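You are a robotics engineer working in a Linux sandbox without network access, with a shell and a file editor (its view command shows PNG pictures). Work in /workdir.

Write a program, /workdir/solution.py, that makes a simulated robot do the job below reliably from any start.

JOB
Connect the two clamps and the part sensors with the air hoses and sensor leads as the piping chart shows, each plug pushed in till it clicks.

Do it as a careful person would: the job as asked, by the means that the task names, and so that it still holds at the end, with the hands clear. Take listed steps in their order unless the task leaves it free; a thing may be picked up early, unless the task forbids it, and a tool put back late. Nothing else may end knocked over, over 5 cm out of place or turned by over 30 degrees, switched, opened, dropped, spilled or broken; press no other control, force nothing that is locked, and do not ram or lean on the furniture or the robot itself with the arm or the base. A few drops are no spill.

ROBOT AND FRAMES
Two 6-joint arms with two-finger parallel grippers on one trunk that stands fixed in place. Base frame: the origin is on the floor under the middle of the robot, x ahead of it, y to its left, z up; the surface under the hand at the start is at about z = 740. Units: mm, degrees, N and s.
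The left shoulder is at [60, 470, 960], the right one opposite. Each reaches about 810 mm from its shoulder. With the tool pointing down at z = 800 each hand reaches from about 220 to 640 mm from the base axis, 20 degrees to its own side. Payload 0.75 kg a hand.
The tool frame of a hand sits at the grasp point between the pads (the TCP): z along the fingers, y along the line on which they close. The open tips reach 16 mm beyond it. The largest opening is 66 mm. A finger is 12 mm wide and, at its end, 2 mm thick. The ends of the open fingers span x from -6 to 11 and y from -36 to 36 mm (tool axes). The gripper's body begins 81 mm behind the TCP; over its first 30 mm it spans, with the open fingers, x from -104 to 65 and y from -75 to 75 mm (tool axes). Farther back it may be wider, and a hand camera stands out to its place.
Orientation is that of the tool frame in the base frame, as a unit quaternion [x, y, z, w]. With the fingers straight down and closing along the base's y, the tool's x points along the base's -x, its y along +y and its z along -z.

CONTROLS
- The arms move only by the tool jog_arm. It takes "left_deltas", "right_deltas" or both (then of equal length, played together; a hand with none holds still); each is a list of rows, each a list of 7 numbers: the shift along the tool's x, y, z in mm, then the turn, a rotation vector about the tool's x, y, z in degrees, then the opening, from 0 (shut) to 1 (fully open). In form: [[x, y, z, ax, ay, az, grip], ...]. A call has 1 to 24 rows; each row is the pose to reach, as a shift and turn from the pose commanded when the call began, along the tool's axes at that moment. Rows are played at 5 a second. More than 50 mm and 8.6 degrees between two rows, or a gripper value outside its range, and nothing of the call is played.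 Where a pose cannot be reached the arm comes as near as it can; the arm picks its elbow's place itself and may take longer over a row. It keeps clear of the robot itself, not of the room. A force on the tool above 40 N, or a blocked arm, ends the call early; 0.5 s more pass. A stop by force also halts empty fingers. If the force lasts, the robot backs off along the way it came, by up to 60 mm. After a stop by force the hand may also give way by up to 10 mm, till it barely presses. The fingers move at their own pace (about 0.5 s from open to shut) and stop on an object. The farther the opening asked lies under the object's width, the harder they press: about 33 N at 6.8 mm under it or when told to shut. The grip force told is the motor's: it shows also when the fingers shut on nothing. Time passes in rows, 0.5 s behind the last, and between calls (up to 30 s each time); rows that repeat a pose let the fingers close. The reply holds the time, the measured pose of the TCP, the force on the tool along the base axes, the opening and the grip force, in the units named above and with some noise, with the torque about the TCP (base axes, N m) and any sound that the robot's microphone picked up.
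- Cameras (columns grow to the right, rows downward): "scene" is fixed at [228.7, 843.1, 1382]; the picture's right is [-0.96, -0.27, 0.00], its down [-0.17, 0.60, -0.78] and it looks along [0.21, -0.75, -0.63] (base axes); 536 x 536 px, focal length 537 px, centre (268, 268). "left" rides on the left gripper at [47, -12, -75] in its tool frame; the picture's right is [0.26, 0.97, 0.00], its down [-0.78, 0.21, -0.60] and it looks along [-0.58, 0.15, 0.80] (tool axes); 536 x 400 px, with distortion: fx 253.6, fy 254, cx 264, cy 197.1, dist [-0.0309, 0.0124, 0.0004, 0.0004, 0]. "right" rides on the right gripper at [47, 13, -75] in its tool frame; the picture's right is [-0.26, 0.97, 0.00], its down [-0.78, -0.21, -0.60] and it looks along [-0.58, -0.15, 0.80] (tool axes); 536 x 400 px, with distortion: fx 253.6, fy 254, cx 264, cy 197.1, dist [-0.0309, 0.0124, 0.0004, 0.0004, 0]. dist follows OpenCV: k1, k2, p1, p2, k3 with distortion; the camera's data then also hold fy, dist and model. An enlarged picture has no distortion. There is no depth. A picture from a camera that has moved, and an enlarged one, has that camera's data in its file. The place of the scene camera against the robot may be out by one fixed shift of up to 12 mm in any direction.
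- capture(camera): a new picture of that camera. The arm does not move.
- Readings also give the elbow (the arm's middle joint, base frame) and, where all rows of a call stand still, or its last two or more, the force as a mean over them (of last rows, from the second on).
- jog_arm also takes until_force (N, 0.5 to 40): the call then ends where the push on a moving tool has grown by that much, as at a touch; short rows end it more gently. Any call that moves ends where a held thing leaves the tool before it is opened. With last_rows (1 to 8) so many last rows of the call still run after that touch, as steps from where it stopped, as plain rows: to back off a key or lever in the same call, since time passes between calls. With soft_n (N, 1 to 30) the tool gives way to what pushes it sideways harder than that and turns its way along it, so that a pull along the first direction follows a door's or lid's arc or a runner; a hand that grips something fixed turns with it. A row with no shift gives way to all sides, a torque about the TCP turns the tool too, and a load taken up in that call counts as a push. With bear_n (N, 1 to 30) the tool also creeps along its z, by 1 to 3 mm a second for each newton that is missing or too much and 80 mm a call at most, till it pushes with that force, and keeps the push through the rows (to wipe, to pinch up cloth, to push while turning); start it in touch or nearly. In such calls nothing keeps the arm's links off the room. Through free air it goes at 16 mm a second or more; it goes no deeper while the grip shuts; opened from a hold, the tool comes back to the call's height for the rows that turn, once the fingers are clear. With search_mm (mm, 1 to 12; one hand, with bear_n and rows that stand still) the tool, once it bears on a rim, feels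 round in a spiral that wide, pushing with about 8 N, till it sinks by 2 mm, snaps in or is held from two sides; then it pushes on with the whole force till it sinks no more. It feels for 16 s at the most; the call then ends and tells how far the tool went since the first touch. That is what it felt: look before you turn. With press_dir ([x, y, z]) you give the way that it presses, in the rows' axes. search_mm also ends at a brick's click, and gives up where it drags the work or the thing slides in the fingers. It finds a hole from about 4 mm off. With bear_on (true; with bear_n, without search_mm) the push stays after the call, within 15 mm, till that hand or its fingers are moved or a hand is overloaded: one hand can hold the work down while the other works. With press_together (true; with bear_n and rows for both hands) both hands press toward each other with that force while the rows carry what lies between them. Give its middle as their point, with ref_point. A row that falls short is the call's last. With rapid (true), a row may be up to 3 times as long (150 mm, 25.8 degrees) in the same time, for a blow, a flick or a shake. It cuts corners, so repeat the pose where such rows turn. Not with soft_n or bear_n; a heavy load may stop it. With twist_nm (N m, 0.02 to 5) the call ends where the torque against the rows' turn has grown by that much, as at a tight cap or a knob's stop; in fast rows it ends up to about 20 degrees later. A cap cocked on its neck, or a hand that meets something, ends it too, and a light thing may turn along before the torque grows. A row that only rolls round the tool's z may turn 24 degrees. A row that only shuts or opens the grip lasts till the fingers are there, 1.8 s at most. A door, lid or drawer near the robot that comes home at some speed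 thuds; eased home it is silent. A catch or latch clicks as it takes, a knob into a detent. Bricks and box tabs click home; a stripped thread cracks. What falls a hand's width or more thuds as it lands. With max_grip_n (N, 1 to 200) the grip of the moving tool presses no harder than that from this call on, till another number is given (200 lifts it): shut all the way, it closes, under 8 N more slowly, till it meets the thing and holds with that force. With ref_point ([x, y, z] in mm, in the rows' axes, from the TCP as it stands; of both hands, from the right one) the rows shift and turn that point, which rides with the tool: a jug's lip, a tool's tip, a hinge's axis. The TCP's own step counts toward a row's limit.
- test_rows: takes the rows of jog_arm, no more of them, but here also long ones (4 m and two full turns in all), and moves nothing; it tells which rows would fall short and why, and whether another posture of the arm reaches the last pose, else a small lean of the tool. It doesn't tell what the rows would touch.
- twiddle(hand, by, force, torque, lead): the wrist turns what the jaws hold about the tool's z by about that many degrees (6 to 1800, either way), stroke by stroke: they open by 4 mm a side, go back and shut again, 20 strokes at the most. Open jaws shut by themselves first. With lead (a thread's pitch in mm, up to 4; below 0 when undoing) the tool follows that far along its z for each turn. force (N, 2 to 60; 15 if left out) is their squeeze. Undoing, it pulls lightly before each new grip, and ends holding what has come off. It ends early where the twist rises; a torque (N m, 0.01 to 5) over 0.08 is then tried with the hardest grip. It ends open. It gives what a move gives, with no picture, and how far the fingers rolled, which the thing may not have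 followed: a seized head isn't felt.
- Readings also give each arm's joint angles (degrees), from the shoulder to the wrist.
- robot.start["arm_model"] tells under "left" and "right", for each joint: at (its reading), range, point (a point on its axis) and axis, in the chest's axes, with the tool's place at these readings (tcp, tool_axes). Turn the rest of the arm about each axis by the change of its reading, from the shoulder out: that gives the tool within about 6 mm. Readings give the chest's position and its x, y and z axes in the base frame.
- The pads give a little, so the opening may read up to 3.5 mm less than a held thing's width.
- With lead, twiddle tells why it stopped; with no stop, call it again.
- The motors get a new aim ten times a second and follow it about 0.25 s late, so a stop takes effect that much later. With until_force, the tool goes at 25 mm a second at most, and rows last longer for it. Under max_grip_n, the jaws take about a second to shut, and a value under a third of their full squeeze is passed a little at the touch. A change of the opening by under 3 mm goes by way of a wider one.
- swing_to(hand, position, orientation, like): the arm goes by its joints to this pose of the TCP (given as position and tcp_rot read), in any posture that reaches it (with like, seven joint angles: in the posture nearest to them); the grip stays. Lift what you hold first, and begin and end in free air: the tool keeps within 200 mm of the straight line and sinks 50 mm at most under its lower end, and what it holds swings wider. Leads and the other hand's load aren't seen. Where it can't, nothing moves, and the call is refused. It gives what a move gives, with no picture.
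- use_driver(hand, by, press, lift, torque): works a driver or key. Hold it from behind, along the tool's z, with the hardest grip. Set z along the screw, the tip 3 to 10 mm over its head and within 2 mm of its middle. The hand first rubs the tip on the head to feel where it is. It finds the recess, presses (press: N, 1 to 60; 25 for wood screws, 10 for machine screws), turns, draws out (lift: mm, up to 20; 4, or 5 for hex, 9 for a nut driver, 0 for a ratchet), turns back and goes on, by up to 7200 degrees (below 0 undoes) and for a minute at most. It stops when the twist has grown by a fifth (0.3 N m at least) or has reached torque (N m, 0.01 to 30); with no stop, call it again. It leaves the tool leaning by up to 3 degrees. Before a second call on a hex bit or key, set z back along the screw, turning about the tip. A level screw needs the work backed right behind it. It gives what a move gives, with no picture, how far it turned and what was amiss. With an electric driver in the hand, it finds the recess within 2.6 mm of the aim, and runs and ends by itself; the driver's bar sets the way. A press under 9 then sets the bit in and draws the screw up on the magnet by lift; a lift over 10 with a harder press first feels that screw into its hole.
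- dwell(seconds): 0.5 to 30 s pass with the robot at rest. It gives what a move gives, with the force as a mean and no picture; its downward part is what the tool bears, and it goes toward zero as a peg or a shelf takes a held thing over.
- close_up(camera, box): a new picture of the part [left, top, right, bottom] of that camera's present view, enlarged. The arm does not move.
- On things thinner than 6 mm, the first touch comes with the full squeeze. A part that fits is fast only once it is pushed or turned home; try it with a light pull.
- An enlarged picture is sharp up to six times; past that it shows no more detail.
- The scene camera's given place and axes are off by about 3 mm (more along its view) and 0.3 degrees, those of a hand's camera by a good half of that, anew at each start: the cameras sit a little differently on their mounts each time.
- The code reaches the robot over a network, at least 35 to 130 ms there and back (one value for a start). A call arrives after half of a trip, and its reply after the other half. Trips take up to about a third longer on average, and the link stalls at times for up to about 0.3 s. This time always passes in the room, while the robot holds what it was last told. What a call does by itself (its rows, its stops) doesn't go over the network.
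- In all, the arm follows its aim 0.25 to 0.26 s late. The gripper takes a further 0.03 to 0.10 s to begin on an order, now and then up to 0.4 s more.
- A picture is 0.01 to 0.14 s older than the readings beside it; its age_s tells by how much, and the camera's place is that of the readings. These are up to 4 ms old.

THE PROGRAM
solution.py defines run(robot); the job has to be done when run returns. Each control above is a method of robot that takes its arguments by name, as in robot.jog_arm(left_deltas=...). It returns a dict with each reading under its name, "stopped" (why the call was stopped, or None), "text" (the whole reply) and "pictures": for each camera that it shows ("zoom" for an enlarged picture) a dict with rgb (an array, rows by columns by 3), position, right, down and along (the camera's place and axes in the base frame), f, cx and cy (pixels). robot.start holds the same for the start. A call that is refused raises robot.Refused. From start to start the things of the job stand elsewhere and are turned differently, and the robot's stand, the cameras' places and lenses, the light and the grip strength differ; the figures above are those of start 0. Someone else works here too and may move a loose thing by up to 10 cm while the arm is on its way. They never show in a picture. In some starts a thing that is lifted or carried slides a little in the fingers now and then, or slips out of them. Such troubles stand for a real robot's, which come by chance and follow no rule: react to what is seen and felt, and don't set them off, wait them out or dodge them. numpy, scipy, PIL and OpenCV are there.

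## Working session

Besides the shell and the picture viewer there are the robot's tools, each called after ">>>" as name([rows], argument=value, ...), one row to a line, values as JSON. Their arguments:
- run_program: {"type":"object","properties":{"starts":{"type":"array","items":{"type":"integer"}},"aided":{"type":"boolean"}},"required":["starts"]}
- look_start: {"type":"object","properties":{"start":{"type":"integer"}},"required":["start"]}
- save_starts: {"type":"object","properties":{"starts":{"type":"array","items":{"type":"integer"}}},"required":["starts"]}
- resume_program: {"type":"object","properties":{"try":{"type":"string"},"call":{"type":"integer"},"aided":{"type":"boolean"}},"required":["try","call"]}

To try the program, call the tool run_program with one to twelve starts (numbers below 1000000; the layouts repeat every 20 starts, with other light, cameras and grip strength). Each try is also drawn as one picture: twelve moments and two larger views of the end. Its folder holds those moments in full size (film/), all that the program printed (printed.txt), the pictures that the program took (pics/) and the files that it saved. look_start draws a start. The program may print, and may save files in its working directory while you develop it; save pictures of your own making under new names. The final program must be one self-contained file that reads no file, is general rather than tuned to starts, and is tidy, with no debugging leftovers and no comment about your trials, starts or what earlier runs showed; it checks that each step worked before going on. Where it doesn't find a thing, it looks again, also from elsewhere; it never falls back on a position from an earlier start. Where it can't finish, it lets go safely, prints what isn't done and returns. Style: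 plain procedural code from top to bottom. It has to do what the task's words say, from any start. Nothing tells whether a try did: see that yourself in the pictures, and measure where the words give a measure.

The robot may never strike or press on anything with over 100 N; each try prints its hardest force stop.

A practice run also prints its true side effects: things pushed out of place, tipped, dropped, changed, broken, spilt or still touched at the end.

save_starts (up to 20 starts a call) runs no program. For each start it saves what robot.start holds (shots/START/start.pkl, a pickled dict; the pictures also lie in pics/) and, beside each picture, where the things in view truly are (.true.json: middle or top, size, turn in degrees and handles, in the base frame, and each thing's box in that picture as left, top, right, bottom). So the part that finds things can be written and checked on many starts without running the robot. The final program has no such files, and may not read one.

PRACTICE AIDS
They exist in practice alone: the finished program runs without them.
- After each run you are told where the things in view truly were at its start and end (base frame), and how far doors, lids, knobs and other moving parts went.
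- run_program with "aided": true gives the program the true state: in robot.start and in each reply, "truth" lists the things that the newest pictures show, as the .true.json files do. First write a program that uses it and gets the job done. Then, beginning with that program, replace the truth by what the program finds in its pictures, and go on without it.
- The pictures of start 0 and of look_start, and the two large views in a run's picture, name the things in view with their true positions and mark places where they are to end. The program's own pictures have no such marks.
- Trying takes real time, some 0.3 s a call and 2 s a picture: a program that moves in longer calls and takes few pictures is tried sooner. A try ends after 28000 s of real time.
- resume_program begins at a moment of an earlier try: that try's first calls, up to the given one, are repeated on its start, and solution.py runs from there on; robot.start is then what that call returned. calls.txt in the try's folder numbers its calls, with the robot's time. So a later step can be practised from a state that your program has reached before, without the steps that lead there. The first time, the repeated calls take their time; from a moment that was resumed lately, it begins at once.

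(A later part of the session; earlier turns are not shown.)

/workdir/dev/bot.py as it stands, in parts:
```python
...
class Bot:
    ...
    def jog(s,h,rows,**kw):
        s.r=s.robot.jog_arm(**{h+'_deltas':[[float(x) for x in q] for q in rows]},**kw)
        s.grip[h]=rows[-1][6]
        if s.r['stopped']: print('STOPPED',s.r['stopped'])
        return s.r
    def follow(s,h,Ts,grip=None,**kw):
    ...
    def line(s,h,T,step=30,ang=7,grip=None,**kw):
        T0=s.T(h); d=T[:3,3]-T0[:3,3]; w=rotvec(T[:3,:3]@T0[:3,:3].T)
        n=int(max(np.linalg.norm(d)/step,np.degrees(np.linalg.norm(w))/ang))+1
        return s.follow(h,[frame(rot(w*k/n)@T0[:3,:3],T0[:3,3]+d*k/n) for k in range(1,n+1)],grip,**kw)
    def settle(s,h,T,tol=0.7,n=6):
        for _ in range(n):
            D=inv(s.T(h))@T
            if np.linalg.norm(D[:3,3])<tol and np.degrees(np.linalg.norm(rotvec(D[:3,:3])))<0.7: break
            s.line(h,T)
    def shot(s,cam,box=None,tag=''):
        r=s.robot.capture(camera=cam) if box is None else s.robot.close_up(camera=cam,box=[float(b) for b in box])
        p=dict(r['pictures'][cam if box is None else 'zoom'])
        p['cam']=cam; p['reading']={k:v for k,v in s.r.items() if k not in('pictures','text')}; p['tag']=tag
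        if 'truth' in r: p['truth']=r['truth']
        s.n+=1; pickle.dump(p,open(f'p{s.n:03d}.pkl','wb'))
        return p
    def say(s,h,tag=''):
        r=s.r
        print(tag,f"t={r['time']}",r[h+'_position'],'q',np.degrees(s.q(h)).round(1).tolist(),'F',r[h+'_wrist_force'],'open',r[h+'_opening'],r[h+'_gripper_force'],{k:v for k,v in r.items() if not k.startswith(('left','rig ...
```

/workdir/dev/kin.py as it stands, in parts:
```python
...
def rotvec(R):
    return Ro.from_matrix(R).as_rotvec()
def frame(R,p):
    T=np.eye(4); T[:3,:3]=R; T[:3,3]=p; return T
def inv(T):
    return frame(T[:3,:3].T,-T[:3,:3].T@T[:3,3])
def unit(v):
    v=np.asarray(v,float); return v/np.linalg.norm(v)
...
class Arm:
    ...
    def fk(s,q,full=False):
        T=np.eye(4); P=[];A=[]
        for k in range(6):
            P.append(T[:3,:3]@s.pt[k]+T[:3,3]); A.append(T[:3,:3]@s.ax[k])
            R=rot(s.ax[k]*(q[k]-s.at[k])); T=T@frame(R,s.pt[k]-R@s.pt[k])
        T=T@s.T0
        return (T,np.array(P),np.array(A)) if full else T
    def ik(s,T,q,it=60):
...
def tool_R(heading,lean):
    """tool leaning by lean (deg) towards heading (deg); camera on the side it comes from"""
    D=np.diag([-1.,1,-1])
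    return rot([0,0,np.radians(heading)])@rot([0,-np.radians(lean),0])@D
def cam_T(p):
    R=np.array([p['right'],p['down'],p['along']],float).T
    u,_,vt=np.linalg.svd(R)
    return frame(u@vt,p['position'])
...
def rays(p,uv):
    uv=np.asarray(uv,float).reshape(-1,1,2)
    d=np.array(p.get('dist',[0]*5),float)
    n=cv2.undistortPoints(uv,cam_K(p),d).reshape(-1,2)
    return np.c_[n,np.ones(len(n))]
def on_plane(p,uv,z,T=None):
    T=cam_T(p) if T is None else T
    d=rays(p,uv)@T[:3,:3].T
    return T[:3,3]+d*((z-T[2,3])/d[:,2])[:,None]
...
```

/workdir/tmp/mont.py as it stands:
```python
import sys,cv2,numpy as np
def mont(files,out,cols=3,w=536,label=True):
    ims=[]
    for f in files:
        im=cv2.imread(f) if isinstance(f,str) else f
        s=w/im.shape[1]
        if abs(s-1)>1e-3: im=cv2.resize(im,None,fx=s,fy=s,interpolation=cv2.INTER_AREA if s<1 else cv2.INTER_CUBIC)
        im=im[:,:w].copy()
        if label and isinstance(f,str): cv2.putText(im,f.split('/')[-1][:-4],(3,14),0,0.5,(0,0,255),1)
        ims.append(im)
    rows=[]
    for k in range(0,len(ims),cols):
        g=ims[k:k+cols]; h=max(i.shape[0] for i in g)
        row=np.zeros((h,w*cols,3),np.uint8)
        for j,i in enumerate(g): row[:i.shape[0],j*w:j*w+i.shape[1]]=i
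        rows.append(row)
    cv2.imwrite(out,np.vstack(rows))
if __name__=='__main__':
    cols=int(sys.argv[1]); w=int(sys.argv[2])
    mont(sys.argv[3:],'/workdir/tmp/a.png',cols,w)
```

>>> run_program(starts=[0])

```text
start 0: the program ran to its end; ended at 54 s after 81 calls; force stops 0; side effects: none; picture: runs/004_start0/film.png
truly, at the start (base frame, mm): blue air hose middle [259.0, 287.0, 744.0]; blue hose plug middle [262.0, 462.0, 748.0], turned -80.0 degrees; blue hose plug middle [256.0, 112.0, 748.0], turned -119.0 degrees; black air hose middle [296.0, 238.0, 744.0]; black hose plug middle [302.0, 413.0, 748.0], turned -129.0 degrees; black hose plug middle [290.0, 63.0, 748.0], turned -74.0 degrees; yellow sensor lead middle [387.0, 290.0, 744.0]; yellow sensor plug middle [372.0, 469.0, 748.0], turned -180.0 degrees; yellow sensor plug middle [407.0, 113.0, 748.0], turned -17.0 degrees; yellow sensor lead middle [403.0, 198.0, 744.0]; yellow sensor plug middle [411.0, 377.0, 748.0], turned -109.0 degrees; yellow sensor plug middle [393.0, 20.0, 748.0], turned -88.0 degrees; blue air hose middle [249.0, -128.0, 744.0]; blue hose plug middle [233.0, 46.0, 748.0], turned -75.0 degrees; blue hose plug middle [265.0, -302.0, 748.0], turned -110.0 degrees; black air hose middle [279.0, -212.0, 744.0]
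truly, at the end (base frame, mm): blue air hose middle [259.0, 287.0, 744.0]; blue hose plug middle [262.0, 462.0, 748.0], turned -80.0 degrees; blue hose plug middle [256.0, 112.0, 748.0], turned -119.0 degrees; black air hose middle [296.0, 238.0, 744.0]; black hose plug middle [302.0, 413.0, 748.0], turned -129.0 degrees; black hose plug middle [290.0, 63.0, 748.0], turned -74.0 degrees; yellow sensor lead middle [387.0, 290.0, 744.0]; yellow sensor plug middle [372.0, 469.0, 748.0], turned -180.0 degrees; yellow sensor plug middle [407.0, 113.0, 748.0], turned -17.0 degrees; yellow sensor lead middle [403.0, 198.0, 744.0]; yellow sensor plug middle [411.0, 377.0, 748.0], turned -109.0 degrees; yellow sensor plug middle [393.0, 20.0, 748.0], turned -88.0 degrees; blue air hose middle [249.0, -128.0, 744.0]; blue hose plug middle [233.0, 46.0, 748.0], turned -75.0 degrees; blue hose plug middle [265.0, -302.0, 748.0], turned -110.0 degrees; black air hose middle [279.0, -212.0, 744.0]
pen 65.9 0.1 {}
ik 0.0 t=10.9 [440.8, 80.4, 900.3] q [53.0, 31.7, 78.5, -24.5, 56.7, 63.8] F [-4.7, 6.7, -0.9] open 65.9 0.1 {}
ik 0.0 t=12.2 [441.9, -0.0, 900.4] q [56.2, 42.5, 58.9, -18.7, 61.0, 48.3] F [-6.4, 9.7, 0.2] open 65.9 0.0 {}
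ik 31.3 t=13.7 [477.4, 13.3, 904.1] q [49.0, 61.8, 18.2, -4.4, 91.2, 24.3] F [-6.5, 6.0, -0.4] open 65.9 0.0 {}
ik 0.0 t=15.4 [512.5, 131.1, 876.7] q [36.7, 50.8, 44.3, 0.3, 85.9, 35.9] F [11.8, -8.8, -1.3] open 65.9 0.0 {}
ik 0.0 t=16.9 [505.7, 229.3, 891.2] q [28.2, 34.6, 71.3, 0.5, 74.5, 28.7] F [9.3, -5.3, -1.8] open 65.9 0.1 {}
ik 0.0 t=19.2 [500.8, 299.4, 883.1] q [17.8, 21.1, 97.3, 10.4, 49.2, -38.4] F [7.2, -2.9, -1.5] open 65.9 0.1 {}
ik 0.0 t=21.7 [472.6, 230.5, 859.6] q [42.6, 20.8, 120.5, -96.6, 31.4, 127.9] F [0.4, 0.2, 2.6] open 65.9 0.1 {}
ik 0.0 t=23.2 [467.8, 134.8, 846.1] q [52.9, 31.7, 102.9, -77.6, 39.2, 114.4] F [-4.0, 5.7, 0.8] open 65.9 0.1 {}
ik 0.0 t=24.7 [471.5, 28.8, 847.0] q [59.7, 45.2, 75.5, -61.5, 49.0, 98.1] F [-4.0, 6.8, 1.7] open 65.9 0.0 {}
ik 0.0 t=26.6 [429.2, 128.9, 948.1] q [48.5, 22.3, 82.8, -16.5, 63.5, 54.4] F [0.0, 0.2, -4.2] open 65.9 0.0 {}
ik 0.0 t=31.6 [434.6, -285.4, 901.2] q [32.4, 7.3, 116.5, -21.7, 37.5, 47.5] F [-4.1, -3.8, -0.6] open 65.9 0.1 {}
ik 0.0 t=33.1 [440.1, -190.5, 899.2] q [43.5, 17.1, 102.8, -25.4, 43.7, 59.4] F [-3.9, -4.7, 0.4] open 65.9 0.0 {}
ik 0.0 t=34.6 [442.9, -79.7, 899.7] q [52.7, 32.0, 78.0, -24.1, 56.7, 63.2] F [-4.7, -7.2, 0.1] open 65.9 0.0 {}
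ik 0.0 t=36.0 [441.7, 0.7, 900.1] q [56.3, 42.7, 58.6, -18.8, 61.2, 48.5] F [-5.2, -10.0, -0.5] open 65.9 0.1 {}
ik 31.3 t=37.9 [477.8, -15.5, 899.6] q [48.8, 63.1, 16.4, -4.4, 92.5, 23.6] F [-5.0, -5.7, 0.1] open 65.9 0.0 {}
ik 0.0 t=39.4 [511.1, -130.5, 878.0] q [36.9, 50.4, 44.9, 0.1, 85.6, 36.4] F [12.9, 9.0, -0.5] open 65.9 0.1 {}
ik 0.0 t=40.9 [508.4, -228.5, 891.3] q [28.1, 34.8, 70.8, 0.6, 74.3, 28.5] F [8.6, 5.8, -0.1] open 65.9 0.1 {}
ik 0.0 t=43.2 [500.3, -299.1, 882.8] q [17.7, 21.1, 97.4, 11.1, 49.1, -38.8] F [7.4, 2.2, -1.8] open 65.9 0.0 {}
ik 0.0 t=45.7 [472.4, -232.4, 859.3] q [42.6, 20.8, 120.6, -96.1, 31.7, 127.4] F [-0.4, -0.4, 2.6] open 65.9 0.1 {}
ik 0.0 t=47.2 [468.3, -134.3, 848.4] q [52.9, 31.3, 102.9, -77.6, 39.0, 114.2] F [-3.7, -5.8, 2.1] open 65.9 0.0 {}
ik 0.0 t=48.7 [471.1, -29.2, 847.1] q [59.6, 45.0, 75.8, -61.4, 48.8, 97.8] F [-4.2, -7.7, 1.6] open 65.9 0.1 {}
ik 0.0 t=50.6 [427.1, -128.9, 948.9] q [48.7, 21.8, 83.6, -16.7, 62.9, 54.7] F [1.0, 1.3, -2.8] open 65.9 0.0 {}
```

```bash
cd /workdir; ls runs/004_start0 | head -80 | tr '\n' ' '; cat > tmp/pk.py <<'E'
import sys,pickle,cv2,numpy as np
sys.path.insert(0,'/workdir/tmp')
from mont import mont
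run=sys.argv[1]; cols=int(sys.argv[2]); w=int(sys.argv[3])
import glob
d=glob.glob(f'/workdir/runs/{run}*')[0]
ims=[]
for n in sys.argv[4:]:
    p=pickle.load(open(f'{d}/p{int(n):03d}.pkl','rb'))
    im=p['rgb'][:,:,::-1].copy()
    cv2.putText(im,f"{n} {p.get('tag','')}",(3,14),0,0.5,(0,0,255),1)
    ims.append(im)
mont(ims,'/workdir/tmp/a.png',cols,w)
E
python3 tmp/pk.py 004 3 536 1 2 3 4 5 6 8 10 12
```

```text
calls.txt film film.png p001.pkl p002.pkl p003.pkl p004.pkl p005.pkl p006.pkl p007.pkl p008.pkl p009.pkl p010.pkl p011.pkl p012.pkl p013.pkl p014.pkl p015.pkl p016.pkl p017.pkl p018.pkl p019.pkl p020.pkl p021.pkl p022.pkl p023.pkl p024.pkl p025.pkl p026.pkl p027.pkl p028.pkl p029.pkl p030.pkl p031.pkl p032.pkl p033.pkl p034.pkl p035.pkl p036.pkl p037.pkl p038.pkl p039.pkl p040.pkl p041.pkl p042.pkl p043.pkl p044.pkl p045.pkl p046.pkl p047.pkl p048.pkl p049.pkl p050.pkl p051.pkl p052.pkl p053.pkl pics printed.txt solution.py start.pkl 
```

View /workdir/tmp/a.png

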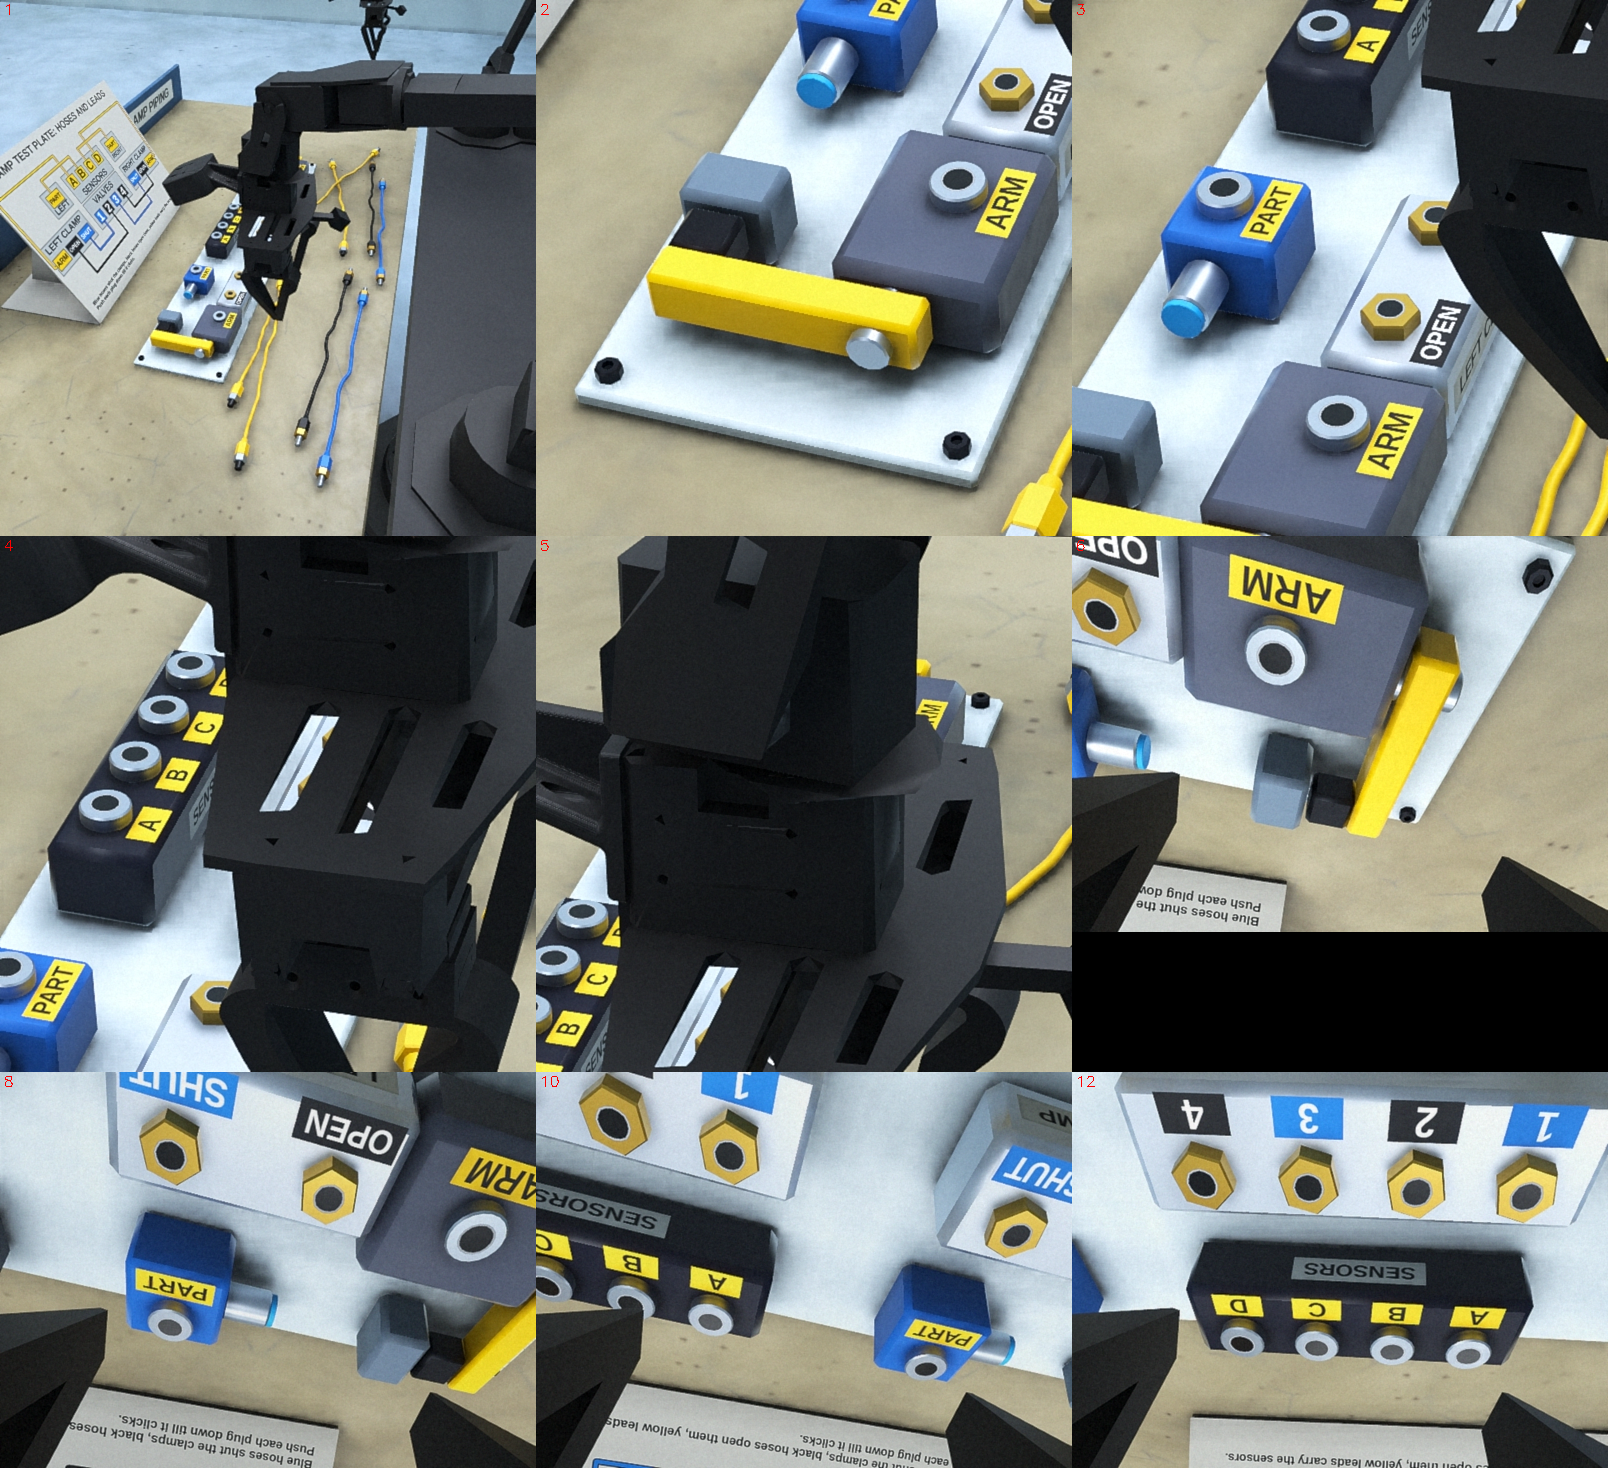

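```bash
cd /workdir; cat > dev/ba.py <<'E'
from kin import *
import glob
from scipy.optimize import least_squares
def holes(p):
    g=p['rgb'].astype(np.float32); v=cv2.GaussianBlur(g.max(2),(0,0),0.7)
    out=[]
    for th in (60,80,100,120,140):
        cs,hi=cv2.findContours((v<th).astype(np.uint8),cv2.RETR_CCOMP,cv2.CHAIN_APPROX_NONE)
        for c,h in zip(cs,hi[0]):
            if h[3]>=0 or h[2]>=0 or len(c)<14: continue
            A=cv2.contourArea(c)
            (x,y),(a,b),an=cv2.fitEllipse(c)
            if min(a,b)<4 or max(a,b)>90 or min(a,b)/max(a,b)<0.25: continue
            t=np.radians(an); d=c[:,0]-[x,y]; u=d@[np.cos(t),np.sin(t)]/(a/2); w=d@[-np.sin(t),np.cos(t)]/(b/2)
            e=np.abs(np.hypot(u,w)-1)*min(a,b)/2
            if e.max()>0.9+0.02*min(a,b): continue
            m=np.zeros(v.shape,np.uint8); cv2.ellipse(m,((x,y),(a*1.45+2,b*1.45+2),an),1,-1); cv2.ellipse(m,((x,y),(a*1.1+2,b*1.1+2),an),0,-1)
            if m.sum()==0 or np.percentile(v[m>0],10)<th+25: continue
            out=[o for o in out if np.hypot(o[0]-x,o[1]-y)>3]+[(x,y,a,b,an)]
    return out
if __name__=='__main__':
    for n in range(2,54):
        p=pickle.load(open(f'/workdir/runs/004_start0/p{n:03d}.pkl','rb'))
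        H=holes(p)
        if n%2==0 or n<6:
            if H:
                X=on_plane(p,[h[:2] for h in H],786); T=cam_T(p)
                print(n,' '.join(f"({x[0]:.0f},{x[1]:.0f} d{max(h[2:4])*((x-T[:3,3])@T[:3,2])/p['f']:.1f})" for x,h in zip(X,H)))
E
cd dev; python3 ba.py
```

```text
2 (429,381 d9.0) (550,381 d9.3) (470,265 d10.4) (450,228 d3.8) (470,211 d8.3)
3 (464,257 d28.9) (470,265 d10.4) (450,228 d3.8) (470,211 d8.4) (550,164 d10.4) (550,57 d10.3)
4 (531,182 d4.2) (527,31 d3.4) (550,57 d10.2) (550,21 d10.3) (529,-5 d7.3) (550,-14 d10.2) (550,-50 d10.0)
5 (531,-4 d2.5) (528,-5 d4.3) (529,-5 d7.2) (550,-14 d10.2) (550,-50 d10.3) (432,-269 d8.9)
6 (529,332 d7.8) (471,263 d11.4) (473,205 d11.3) (425,332 d10.3) (452,211 d2.9) (450,218 d5.3)
8 (526,156 d4.4) (631,236 d3.3) (658,136 d4.0) (549,160 d11.0) (466,264 d12.6) (467,209 d9.2) (469,155 d10.0) (447,210 d2.5) (446,217 d4.9)
10 (522,-19 d8.2) (522,-20 d11.9) (547,-22 d11.5) (542,157 d10.8) (545,51 d10.6) (465,154 d10.2) (466,51 d9.7) (467,14 d11.1)
12 (523,-59 d3.3) (457,-19 d12.6) (446,-56 d2.0) (546,50 d10.6) (547,14 d10.4) (548,-23 d10.5) (549,-60 d11.0) (468,52 d10.2) (468,15 d9.3) (468,-22 d9.3) (468,-59 d10.1)
14 (560,-91 d9.4) (453,-13 d2.0) (558,-48 d8.1) (489,-93 d11.9) (589,-98 d13.8) (587,-52 d13.1) (585,-8 d12.7) (583,35 d12.7) (489,-48 d11.6) (489,-4 d10.6)
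16 (529,166 d4.3) (467,155 d10.8)
18 (470,159 d6.3) (470,260 d12.5) (469,204 d11.1) (453,215 d3.2)
20 (546,144 d6.7) (556,345 d9.3) (459,214 d3.7) (477,257 d12.7)
22 (-4815,1257 d-105.9) (2739,184 d63.4) (1236,267 d11.9) (616,204 d3.2) (618,166 d3.4) (620,151 d3.6) (597,185 d3.1) (597,177 d3.1) (621,133 d3.5) (541,175 d11.4)
24 (7212,-778 d170.0) (579,145 d2.7) (536,169 d9.9) (609,30 d3.5) (539,66 d11.4) (464,165 d9.5)
26 (3762,-253 d68.5) (595,160 d4.4) (596,157 d3.4) (599,102 d2.9) (608,-42 d3.9) (539,-45 d11.6) (578,110 d3.2) (536,58 d10.1) (537,24 d10.1) (538,-10 d10.7) (465,59 d9.7)
28 (442,211 d4.6) (453,153 d11.4) (542,155 d10.6) (544,46 d12.1) (463,204 d9.0) (444,242 d4.6) (464,151 d8.1) (464,46 d11.2)
30 (548,-331 d7.9) (480,-257 d11.8) (479,-200 d11.2) (436,-331 d9.7) (457,-200 d2.8) (456,-193 d5.2)
32 (468,-199 d12.5) (567,-149 d11.2) (481,-260 d12.3) (480,-202 d9.3) (479,-146 d10.4) (458,-198 d2.4) (457,-190 d4.7)
34 (516,-16 d6.4) (514,25 d5.0) (539,-45 d3.4) (538,-4 d3.8) (538,-6 d7.9) (566,-157 d11.4) (566,-42 d11.2) (479,-151 d10.0) (478,-43 d10.0) (478,-5 d11.1)
36 (537,-45 d7.2) (537,-9 d6.2) (454,-45 d2.7) (672,154 d3.8) (565,-47 d11.7) (565,-9 d10.8) (565,29 d10.8) (565,68 d11.2) (477,-47 d10.1) (477,-9 d9.3) (477,28 d9.5) (477,66 d10.3)
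38 (537,-13 d6.8) (537,-48 d8.1) (562,62 d11.6) (561,25 d11.3) (561,-13 d11.3) (560,-50 d11.6) (476,-11 d9.8) (476,-48 d10.5) (456,-46 d3.0)
40 (456,-194 d5.1) (556,-162 d11.2) (474,-155 d10.9)
42 (474,-265 d12.5) (474,-210 d10.5) (458,-207 d2.5) (474,-157 d11.2)
44 (555,-348 d8.7) (554,-160 d10.6) (473,-210 d10.2) (456,-206 d3.4) (456,-213 d2.1)
46 (520,-152 d2.0)
48 (527,-135 d2.8) (996,-383 d7.4) (561,-146 d11.2) (526,-131 d3.4) (472,-143 d9.7)
50 (673,1 d3.6) (474,-42 d10.0) (567,-40 d11.7) (568,1 d12.4) (569,43 d13.7) (474,-2 d10.3)
52 (532,-181 d8.2) (541,-44 d9.3) (541,-9 d9.4) (566,-157 d10.8) (566,-5 d12.8) (480,-206 d9.5) (480,-151 d9.0) (458,-192 d4.4)
```

```bash
cd /workdir/dev; cat > ba2.py <<'E'
from ba import *
names=['1','2','3','4','A','B','C','D','SL','OL','AL','PL','SR','OR','AR','PR']
M=np.array([[-40,54,46],[-40,18,46],[-40,-18,46],[-40,-54,46],[40,54,46],[40,18,46],[40,-18,46],[40,-54,46],[-40,158,46],[-40,208,46],[-40,262,46],[40,160,46],[-40,-158,46],[-40,-208,46],[-40,-262,46],[40,-160,46]],float)
O=np.array([510,2,740.])
obs=[];pics=[]
for n in range(2,54):
    p=pickle.load(open(f'/workdir/runs/004_start0/p{n:03d}.pkl','rb'))
    H=holes(p); T=cam_T(p); o=[]
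    for h in H:
        x=on_plane(p,[h[:2]],786)[0]; d=max(h[2:4])*((x-T[:3,3])@T[:3,2])/p['f']
        if not 8<d<14: continue
        e=np.linalg.norm((M+O)[:,:2]-x[:2],axis=1); k=e.argmin()
        if e[k]<19 and abs(x[0]-(M+O)[k,0])<19 and not(k>=4 and k<8 and x[0]<540): o.append((k,h))
    # group the pictures of one pose
    key=tuple(np.round(T[:3,3]/3)) if p['cam']!='scene' else 'scene'
    pics.append((n,p,o))
groups=[]
for n,p,o in pics:
    T=cam_T(p)
    if groups and np.linalg.norm(groups[-1]['T'][:3,3]-T[:3,3])<3: g=groups[-1]
    else: g=dict(T=T,k=[],r=[],f=[],n=n,cam=p['cam']); groups.append(g)
    for k,h in o: g['k'].append(k); g['r'].append(rays(p,[h[:2]])[0,:2]); g['f'].append(p['f'])
groups=[g for g in groups if len(set(g['k']))>=4]
print([(g['n'],len(set(g['k']))) for g in groups])
def unpack(x):
    return M+x[:48].reshape(16,3),[g['T']@frame(rot(c[:3]/200),c[3:]) for g,c in zip(groups,x[48:].reshape(-1,6))]
def res(x):
    X,Ts=unpack(x); out=[]
    for g,T,c in zip(groups,Ts,x[48:].reshape(-1,6)):
        c3=(X[g['k']]+O-T[:3,3])@T[:3,:3]
        out.append(((c3[:,:2]/c3[:,2:]-g['r'])*np.array(g['f'])[:,None]).ravel()/0.3)
        out.append(c/(np.array([1,1,1,3,3,3]) if g['cam']=='scene' else np.array([15,15,15,15,15,15.])))
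    return np.concatenate(out)
s=least_squares(res,np.zeros(48+6*len(groups)),loss='soft_l1')
X,Ts=unpack(s.x)
print(np.median(np.abs(s.fun)))
# level: fit to the symmetric model
c=X[:8].mean(0); u=np.linalg.svd(X[[0,1,2,3,8,9,12,13]]-X[[0,1,2,3,8,9,12,13]].mean(0))[2][0]; u*=np.sign(u[1])
ex=unit(np.cross(u,[0,0,1])); Rm=np.array([ex,u,np.cross(ex,u)])
for nme,x in zip(names,(X-c)@Rm.T): print(nme,x.round(2))
print(c+O,u)
for g,c in zip(groups,s.x[48:].reshape(-1,6)): print(g['n'],g['cam'],np.degrees(g['T'][:3,:3]@c[:3]/200).round(1),(g['T'][:3,:3]@c[3:]).round(1))
E
python3 ba2.py
```

```text
[(2, 7), (6, 4), (8, 5), (10, 10), (12, 11), (16, 4), (28, 9), (32, 5), (34, 8), (36, 11), (38, 9), (40, 4), (42, 4), (48, 4), (52, 8)]
0.5254084763526596
1 [-39.15  53.58  -0.47]
2 [-39.2   18.12  -0.47]
3 [-39.38 -17.48  -0.42]
4 [-39.26 -53.41  -0.5 ]
A [39.38 52.94  0.06]
B [39.26 17.57  0.36]
C [ 39.18 -17.84   0.67]
D [ 39.16 -53.47   0.76]
SL [-3.9490e+01  1.5413e+02 -5.0000e-02]
OL [-38.65 205.87  -1.29]
AL [-38.38 259.86  -1.89]
PL [ 39.73 158.82  -0.85]
SR [ -39.38 -156.52   -0.54]
OR [ -38.7  -209.94   -0.92]
AR [ -37.88 -264.54   -0.3 ]
PR [  38.54 -159.93    1.94]
[506.66921831   9.25245159 791.9245388 ] [-0.00511751  0.99995179  0.00837968]
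2 scene [-0.1 -0.  -0.1] [-0.3 -0.3 -0. ]
6 left [ 2.2 -0.5 -0.1] [-1.1  0.2 -1.5]
8 left [ 2.1 -1.5  0.1] [-0.4  1.6 -3.6]
10 left [ 1.6 -2.2  0.2] [-1.2  6.2 -3.2]
12 left [ 1.7 -1.7  0.7] [-1.5  6.1 -2.8]
16 left [2.2 4.2 0.8] [10.7  3.   0.6]
28 left [ 2.2 -2.4  0.6] [-1.4  4.2 -6.9]
32 right [1.  2.  0.7] [-0.4 -4.   0.5]
34 right [0.3 1.9 0. ] [-0.1 -1.3  0.8]
36 right [-0.3  2.  -0.2] [1.7 2.1 0.4]
38 right [0.2 2.7 1.3] [1.2 1.7 2.8]
40 right [2.  4.9 1.1] [8.3 1.3 5.2]
42 right [3.1 4.3 1.3] [ 8.5 -0.7  2.8]
48 right [1.6 0.9 7.4] [-10.4 -17.5  10.8]
52 right [0.4 0.9 0.2] [-4.4  0.3 -2.1]
```

```bash
cd /workdir/dev; cat > reach.py <<'E'
from kin import *
s=pickle.load(open('/workdir/shots/0/start.pkl','rb'))
a=Arm(s,'left')
rng=np.random.default_rng(0)
def sols(T):
    out=[]
    for _ in range(40):
        q0=np.radians([30,20,80,0,0,0])+np.r_[0,0,0,rng.uniform(-2.8,2.8),rng.uniform(-1.5,1.5),rng.uniform(-2.8,2.8)]
        q,e=a.ik(T,q0)
        if e<0.5 and not any(np.abs(q-o).max()<0.05 for o in out): out.append(q)
    return [np.degrees(o).round().astype(int).tolist() for o in sorted(out,key=lambda o:abs(o[3]))]
for p,an in [((240,470),90),((240,380),90),((460,500),90),((460,380),90),((240,20),-90),((240,150),-90),((460,20),-90),((460,150),-90),((350,-30),-90)]:
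    print(p,an,sols(frame(tool_R(an+180,-38),[*p,757])))
for p in [(470,18),(470,54),(550,18),(550,54),(470,160),(550,160),(470,210),(470,265),(620,18),(620,-30),(540,300),(450,320)]:
    print(p,sols(frame(tool_R(0,52),[*p,820])),sols(frame(tool_R(-15,52),[*p,820])))
E
python3 reach.py
```

```text
(240, 470) 90 [[34, 24, 148, -48, 43, -10], [34, 24, 148, 132, -43, 170]]
(240, 380) 90 [[50, 27, 136, -30, 52, -14], [50, 27, 136, 150, -52, 166]]
(460, 500) 90 [[13, 39, 105, -46, 56, -44], [13, 39, 105, 134, -56, 136]]
(460, 380) 90 [[28, 44, 94, -36, 67, -40], [28, 44, 94, 144, -67, 140]]
(240, 20) -90 [[61, 35, 115, -78, -18, -126], [61, 35, 114, 102, 18, 54]]
(240, 150) -90 [[48, 26, 138, -61, -28, -157], [48, 26, 138, 118, 28, 23]]
(460, 20) -90 [[39, 53, 73, 50, 39, 93], [39, 53, 73, -130, -39, -87]]
(460, 150) -90 [[26, 43, 96, 60, 40, 68], [26, 43, 96, -120, -40, -112]]
(350, -30) -90 [[52, 47, 87, 59, 26, 93], [52, 47, 87, -121, -26, -87]]
(470, 18) [[61, 50, 74, -66, 49, 104], [61, 50, 74, 114, -49, -76]] [[58, 45, 85, -78, 33, 106], [58, 45, 85, 102, -33, -75]]
(470, 54) [[59, 45, 84, -72, 45, 110], [59, 45, 84, 108, -45, -70]] [[55, 40, 94, -87, 31, 114], [55, 40, 94, 93, -31, -66]]
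(550, 18) [[54, 59, 55, -60, 47, 89], [54, 59, 55, 120, -47, -91]] [[51, 52, 68, -66, 30, 86], [51, 52, 68, 114, -30, -94]]
(550, 54) [[51, 53, 68, -65, 43, 96], [51, 53, 68, 115, -43, -84]] [[48, 48, 78, -75, 26, 95], [48, 48, 78, 105, -26, -85]]
(470, 160) [[51, 33, 108, 89, -38, -52], [51, 33, 109, -91, 38, 128]] [[46, 30, 115, 64, -27, -40], [46, 30, 115, -116, 27, 140]]
(550, 160) [[43, 40, 94, -85, 33, 114], [43, 40, 94, 95, -33, -66]] [[39, 37, 100, 70, -19, -54], [39, 37, 100, -110, 20, 126]]
(470, 210) [[46, 29, 118, 78, -35, -43], [46, 29, 118, -102, 35, 137]] [[40, 27, 123, 48, -27, -29], [40, 27, 123, -132, 27, 152]]
(470, 265) [[39, 25, 126, 64, -33, -33], [39, 25, 126, -116, 33, 147]] [[32, 23, 130, 31, -28, -17], [32, 23, 130, -150, 28, 163]]
(620, 18) [] [[45, 64, 45, -47, 33, 62], [45, 64, 45, 133, -33, -118]]
(620, -30) [] []
(540, 300) [[28, 29, 117, 57, -26, -36], [28, 29, 117, -123, 26, 144]] [[22, 28, 120, 15, -20, -10], [21, 28, 120, -165, 20, 170]]
(450, 320) [[33, 21, 137, 49, -35, -22], [33, 21, 137, -131, 35, 158]] [[25, 19, 140, 15, -32, -7], [25, 19, 140, -165, 32, 173]]
```

```bash
cd /workdir; cat > solution.py <<'E'
import sys; sys.path.insert(0,'/workdir/dev')
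from bot import *
def run(robot):
    b=Bot(robot); h='left'
    b.line('right',frame(tool_R(0,0),[330,-430,1020]))
    b.line(h,frame(tool_R(-45,0),[372,400,900]))
    R=tool_R(95+180,-38)
    P=np.array([372,462,757.])
    for back in (80,40,15):
        T=frame(R,P+[0,0,back]); b.line(h,T,grip=0.55); b.settle(h,T); b.say(h)
        b.shot(h)
    b.shot('scene',[160,370,320,530])
    b.line(h,frame(R,P-[0,0,15]),step=3,until_force=6); b.say(h,'touch'); print(b.r['text'])
    b.shot(h); b.shot('scene',[160,370,320,530]); b.shot('scene')
E
```

```text
(no output)
```

>>> run_program(starts=[0], aided=true)

```text
start 0: the program ran to its end; ended at 26 s after 31 calls; force stops 0; side effects: none; picture: runs/005_start0/film.png
truly, at the start (base frame, mm): blue air hose middle [259.0, 287.0, 744.0]; blue hose plug middle [262.0, 462.0, 748.0], turned -80.0 degrees; blue hose plug middle [256.0, 112.0, 748.0], turned -119.0 degrees; black air hose middle [296.0, 238.0, 744.0]; black hose plug middle [302.0, 413.0, 748.0], turned -129.0 degrees; black hose plug middle [290.0, 63.0, 748.0], turned -74.0 degrees; yellow sensor lead middle [387.0, 290.0, 744.0]; yellow sensor plug middle [372.0, 469.0, 748.0], turned -180.0 degrees; yellow sensor plug middle [407.0, 113.0, 748.0], turned -17.0 degrees; yellow sensor lead middle [403.0, 198.0, 744.0]; yellow sensor plug middle [411.0, 377.0, 748.0], turned -109.0 degrees; yellow sensor plug middle [393.0, 20.0, 748.0], turned -88.0 degrees; blue air hose middle [249.0, -128.0, 744.0]; blue hose plug middle [233.0, 46.0, 748.0], turned -75.0 degrees; blue hose plug middle [265.0, -302.0, 748.0], turned -110.0 degrees; black air hose middle [279.0, -212.0, 744.0]
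truly, at the end (base frame, mm): blue air hose middle [259.0, 287.0, 744.0]; blue hose plug middle [262.0, 462.0, 748.0], turned -80.0 degrees; blue hose plug middle [256.0, 112.0, 748.0], turned -119.0 degrees; black air hose middle [296.0, 238.0, 744.0]; black hose plug middle [302.0, 413.0, 748.0], turned -129.0 degrees; black hose plug middle [290.0, 63.0, 748.0], turned -74.0 degrees; yellow sensor lead middle [387.0, 290.0, 744.0]; yellow sensor plug middle [374.0, 469.0, 748.0], turned 97.0 degrees; yellow sensor lead middle [403.0, 198.0, 744.0]; yellow sensor plug middle [411.0, 377.0, 748.0], turned -110.0 degrees; blue air hose middle [249.0, -128.0, 744.0]; blue hose plug middle [233.0, 46.0, 748.0], turned -75.0 degrees; blue hose plug middle [265.0, -302.0, 748.0], turned -110.0 degrees; black air hose middle [279.0, -212.0, 744.0]; black hose plug middle [260.0, -38.0, 748.0], turned -121.0 degrees; black hose plug middle [298.0, -386.0, 748.0], turned -65.0 degrees
 t=12.1 [371.4, 461.3, 836.2] q [22.1, 19.3, 120.7, -37.1, 65.1, -39.4] F [-2.8, -0.1, -1.4] open 35.8 0.0 {}
 t=17.8 [371.8, 461.5, 796.1] q [22.1, 25.8, 120.9, -39.4, 59.9, -34.8] F [-0.4, 0.2, -3.2] open 35.8 0.0 {}
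 t=23.2 [370.9, 462.3, 770.7] q [22.0, 30.1, 120.7, -40.8, 56.9, -31.8] F [0.2, 0.7, -3.2] open 35.8 0.1 {}
STOPPED stopped in row 10 (left hand): the force on the tool changed by as much as was asked; the commanded pose now lies on the row's line, as far along as the tool got
touch t=26.2 [374.3, 460.5, 749.2] q [22.0, 33.8, 119.9, -42.5, 53.9, -29.1] F [0.5, -0.4, 1.1] open 36.2 0.4 {'stopped': "stopped in row 10 (left hand): the force on the tool changed by as much as was asked; the commanded pose now lies on the row's line, as far along as the tool got", 'stopped in row 10 (left hand)': "the force on the tool changed by as much as was asked; the commanded pose now lies on the row's line, as far along as the tool got"}
time: 26.2
left_position: [374.3, 460.5, 749.2]
left_tcp_rot: [0.64, 0.698, 0.219, -0.236]
left_wrist_force: [0.5, -0.4, 1.1]
left_moment: [0.01, 0.09, -0.08]
left_opening: 36.2
left_gripper_force: 0.4
left_joint angles: [22.0, 33.8, 0.0, 119.9, -42.5, 53.9, -29.1]
left_elbow: [261.0, 388.8, 1176.0]
right_position: [327.7, -428.9, 1019.0]
right_tcp_rot: [0.001, 1.0, 0.005, -0.004]
right_wrist_force: [0.1, 0.0, 0.0]
right_moment: [-0.02, -0.01, 0.0]
right_opening: 65.9
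right_gripper_force: 0.0
right_joint angles: [8.2, -15.7, 0.0, 114.6, 0.7, 81.6, 8.2]
right_elbow: [35.9, -473.0, 1265.0]
left joints allow a turn about the tool's z of: [140.0, -200.0]
chest position: [0.0, -0.1, 960.2]
chest axes: [[1.0, 0.0, 0.0001], [0.0, 1.0, 0.0001], [-0.0001, -0.0001, 1.0]]
stopped in row 10 (left hand): the force on the tool changed by as much as was asked; the commanded pose now lies on the row's line, as far along as the tool got
```

```bash
cd /workdir; python3 tmp/pk.py 005 3 536 1 2 3 4 5 6 7; cat runs/005_start0/calls.txt | tr '\n' ';'
```

```text
1 2.6 s jog_arm;2 5.3 s jog_arm;3 7.5 s jog_arm;4 8.3 s jog_arm;5 9.0 s jog_arm;6 9.8 s jog_arm;7 10.6 s jog_arm;8 11.3 s jog_arm;9 12.1 s jog_arm;10 12.1 s capture;11 13.1 s jog_arm;12 13.9 s jog_arm;13 14.7 s jog_arm;14 15.5 s jog_arm;15 16.3 s jog_arm;16 17.0 s jog_arm;17 17.8 s jog_arm;18 17.9 s capture;19 18.6 s jog_arm;20 19.4 s jog_arm;21 20.2 s jog_arm;22 20.9 s jog_arm;23 21.7 s jog_arm;24 22.5 s jog_arm;25 23.2 s jog_arm;26 23.3 s capture;27 23.4 s close_up;28 26.2 s jog_arm;29 26.3 s capture;30 26.4 s close_up;31 26.4 s capture;
```

View /workdir/tmp/a.png

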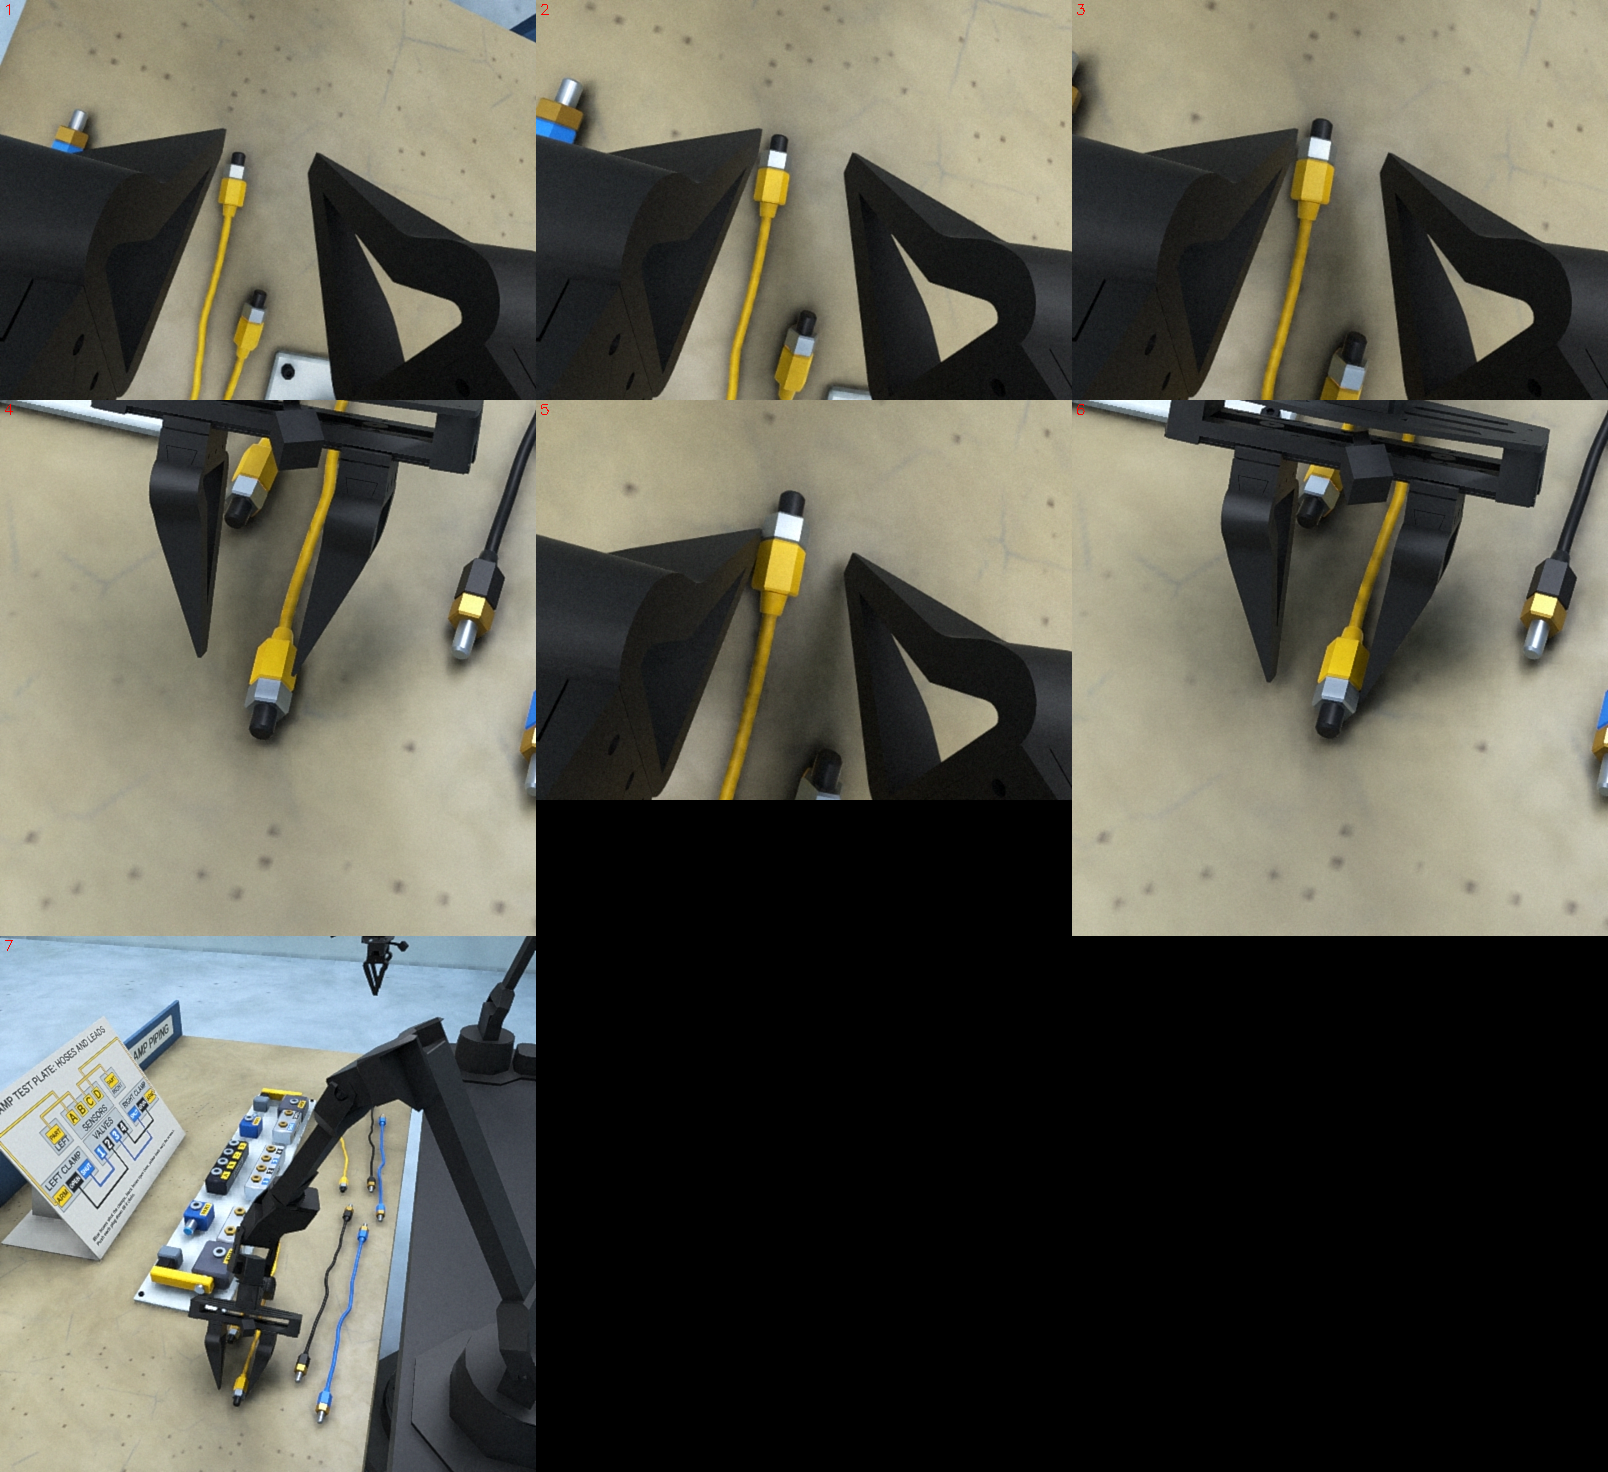

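```bash
cd /workdir; cat >> dev/bot.py <<'E'
    def joints(s,h,q1,grip=None,step=25,ang=6,**kw):
        a=s.arm[h]; q0=s.q(h); Ts=[]; last=a.fk(q0)
        N=300
        for k in range(1,N+1):
            T=a.fk(q0+(q1-q0)*k/N); D=inv(last)@T
            if k==N or np.linalg.norm(D[:3,3])>step or np.degrees(np.linalg.norm(rotvec(D[:3,:3])))>ang: Ts.append(T); last=T
        return s.follow(h,Ts,grip,**kw)
    def shift(s,h,d,**kw):
        T=s.T(h); T[:3,3]+=d
        return s.line(h,T,**kw)
    def setgrip(s,h,g,n=3,**kw):
        return s.jog(h,[[0,0,0,0,0,0,g]]*n,**kw)
E
cat > solution.py <<'E'
import sys; sys.path.insert(0,'/workdir/dev')
from bot import *
def run(robot):
    b=Bot(robot,pickle.load(open('/workdir/shots/0/start.pkl','rb'))); h='left'
    b.r=robot.dwell(seconds=0.5)
    b.shift(h,[-9,0,3]); b.say(h); b.shot(h)
    b.setgrip(h,0); b.say(h,'shut'); b.shot(h); b.shot('scene',[160,370,320,530])
    b.shift(h,[0,0,100]); b.say(h,'up'); b.shot(h,[200,60,330,220]); b.shot('scene')
    T=frame(tool_R(0,52),[470,265,870])
    q,e=b.arm[h].ik(T,np.radians([39,25,126,64,-33,-33]))
    q0=b.q(h)
    b.joints(h,(q0+q)/2-np.radians([0,10,0,0,0,0])); b.say(h); b.shot('scene')
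    b.joints(h,q); b.say(h); b.shot('scene'); b.shot(h); b.shot('scene',[140,200,320,380])
    print(b.shot('scene')['truth'])
E
```

```text
(no output)
```

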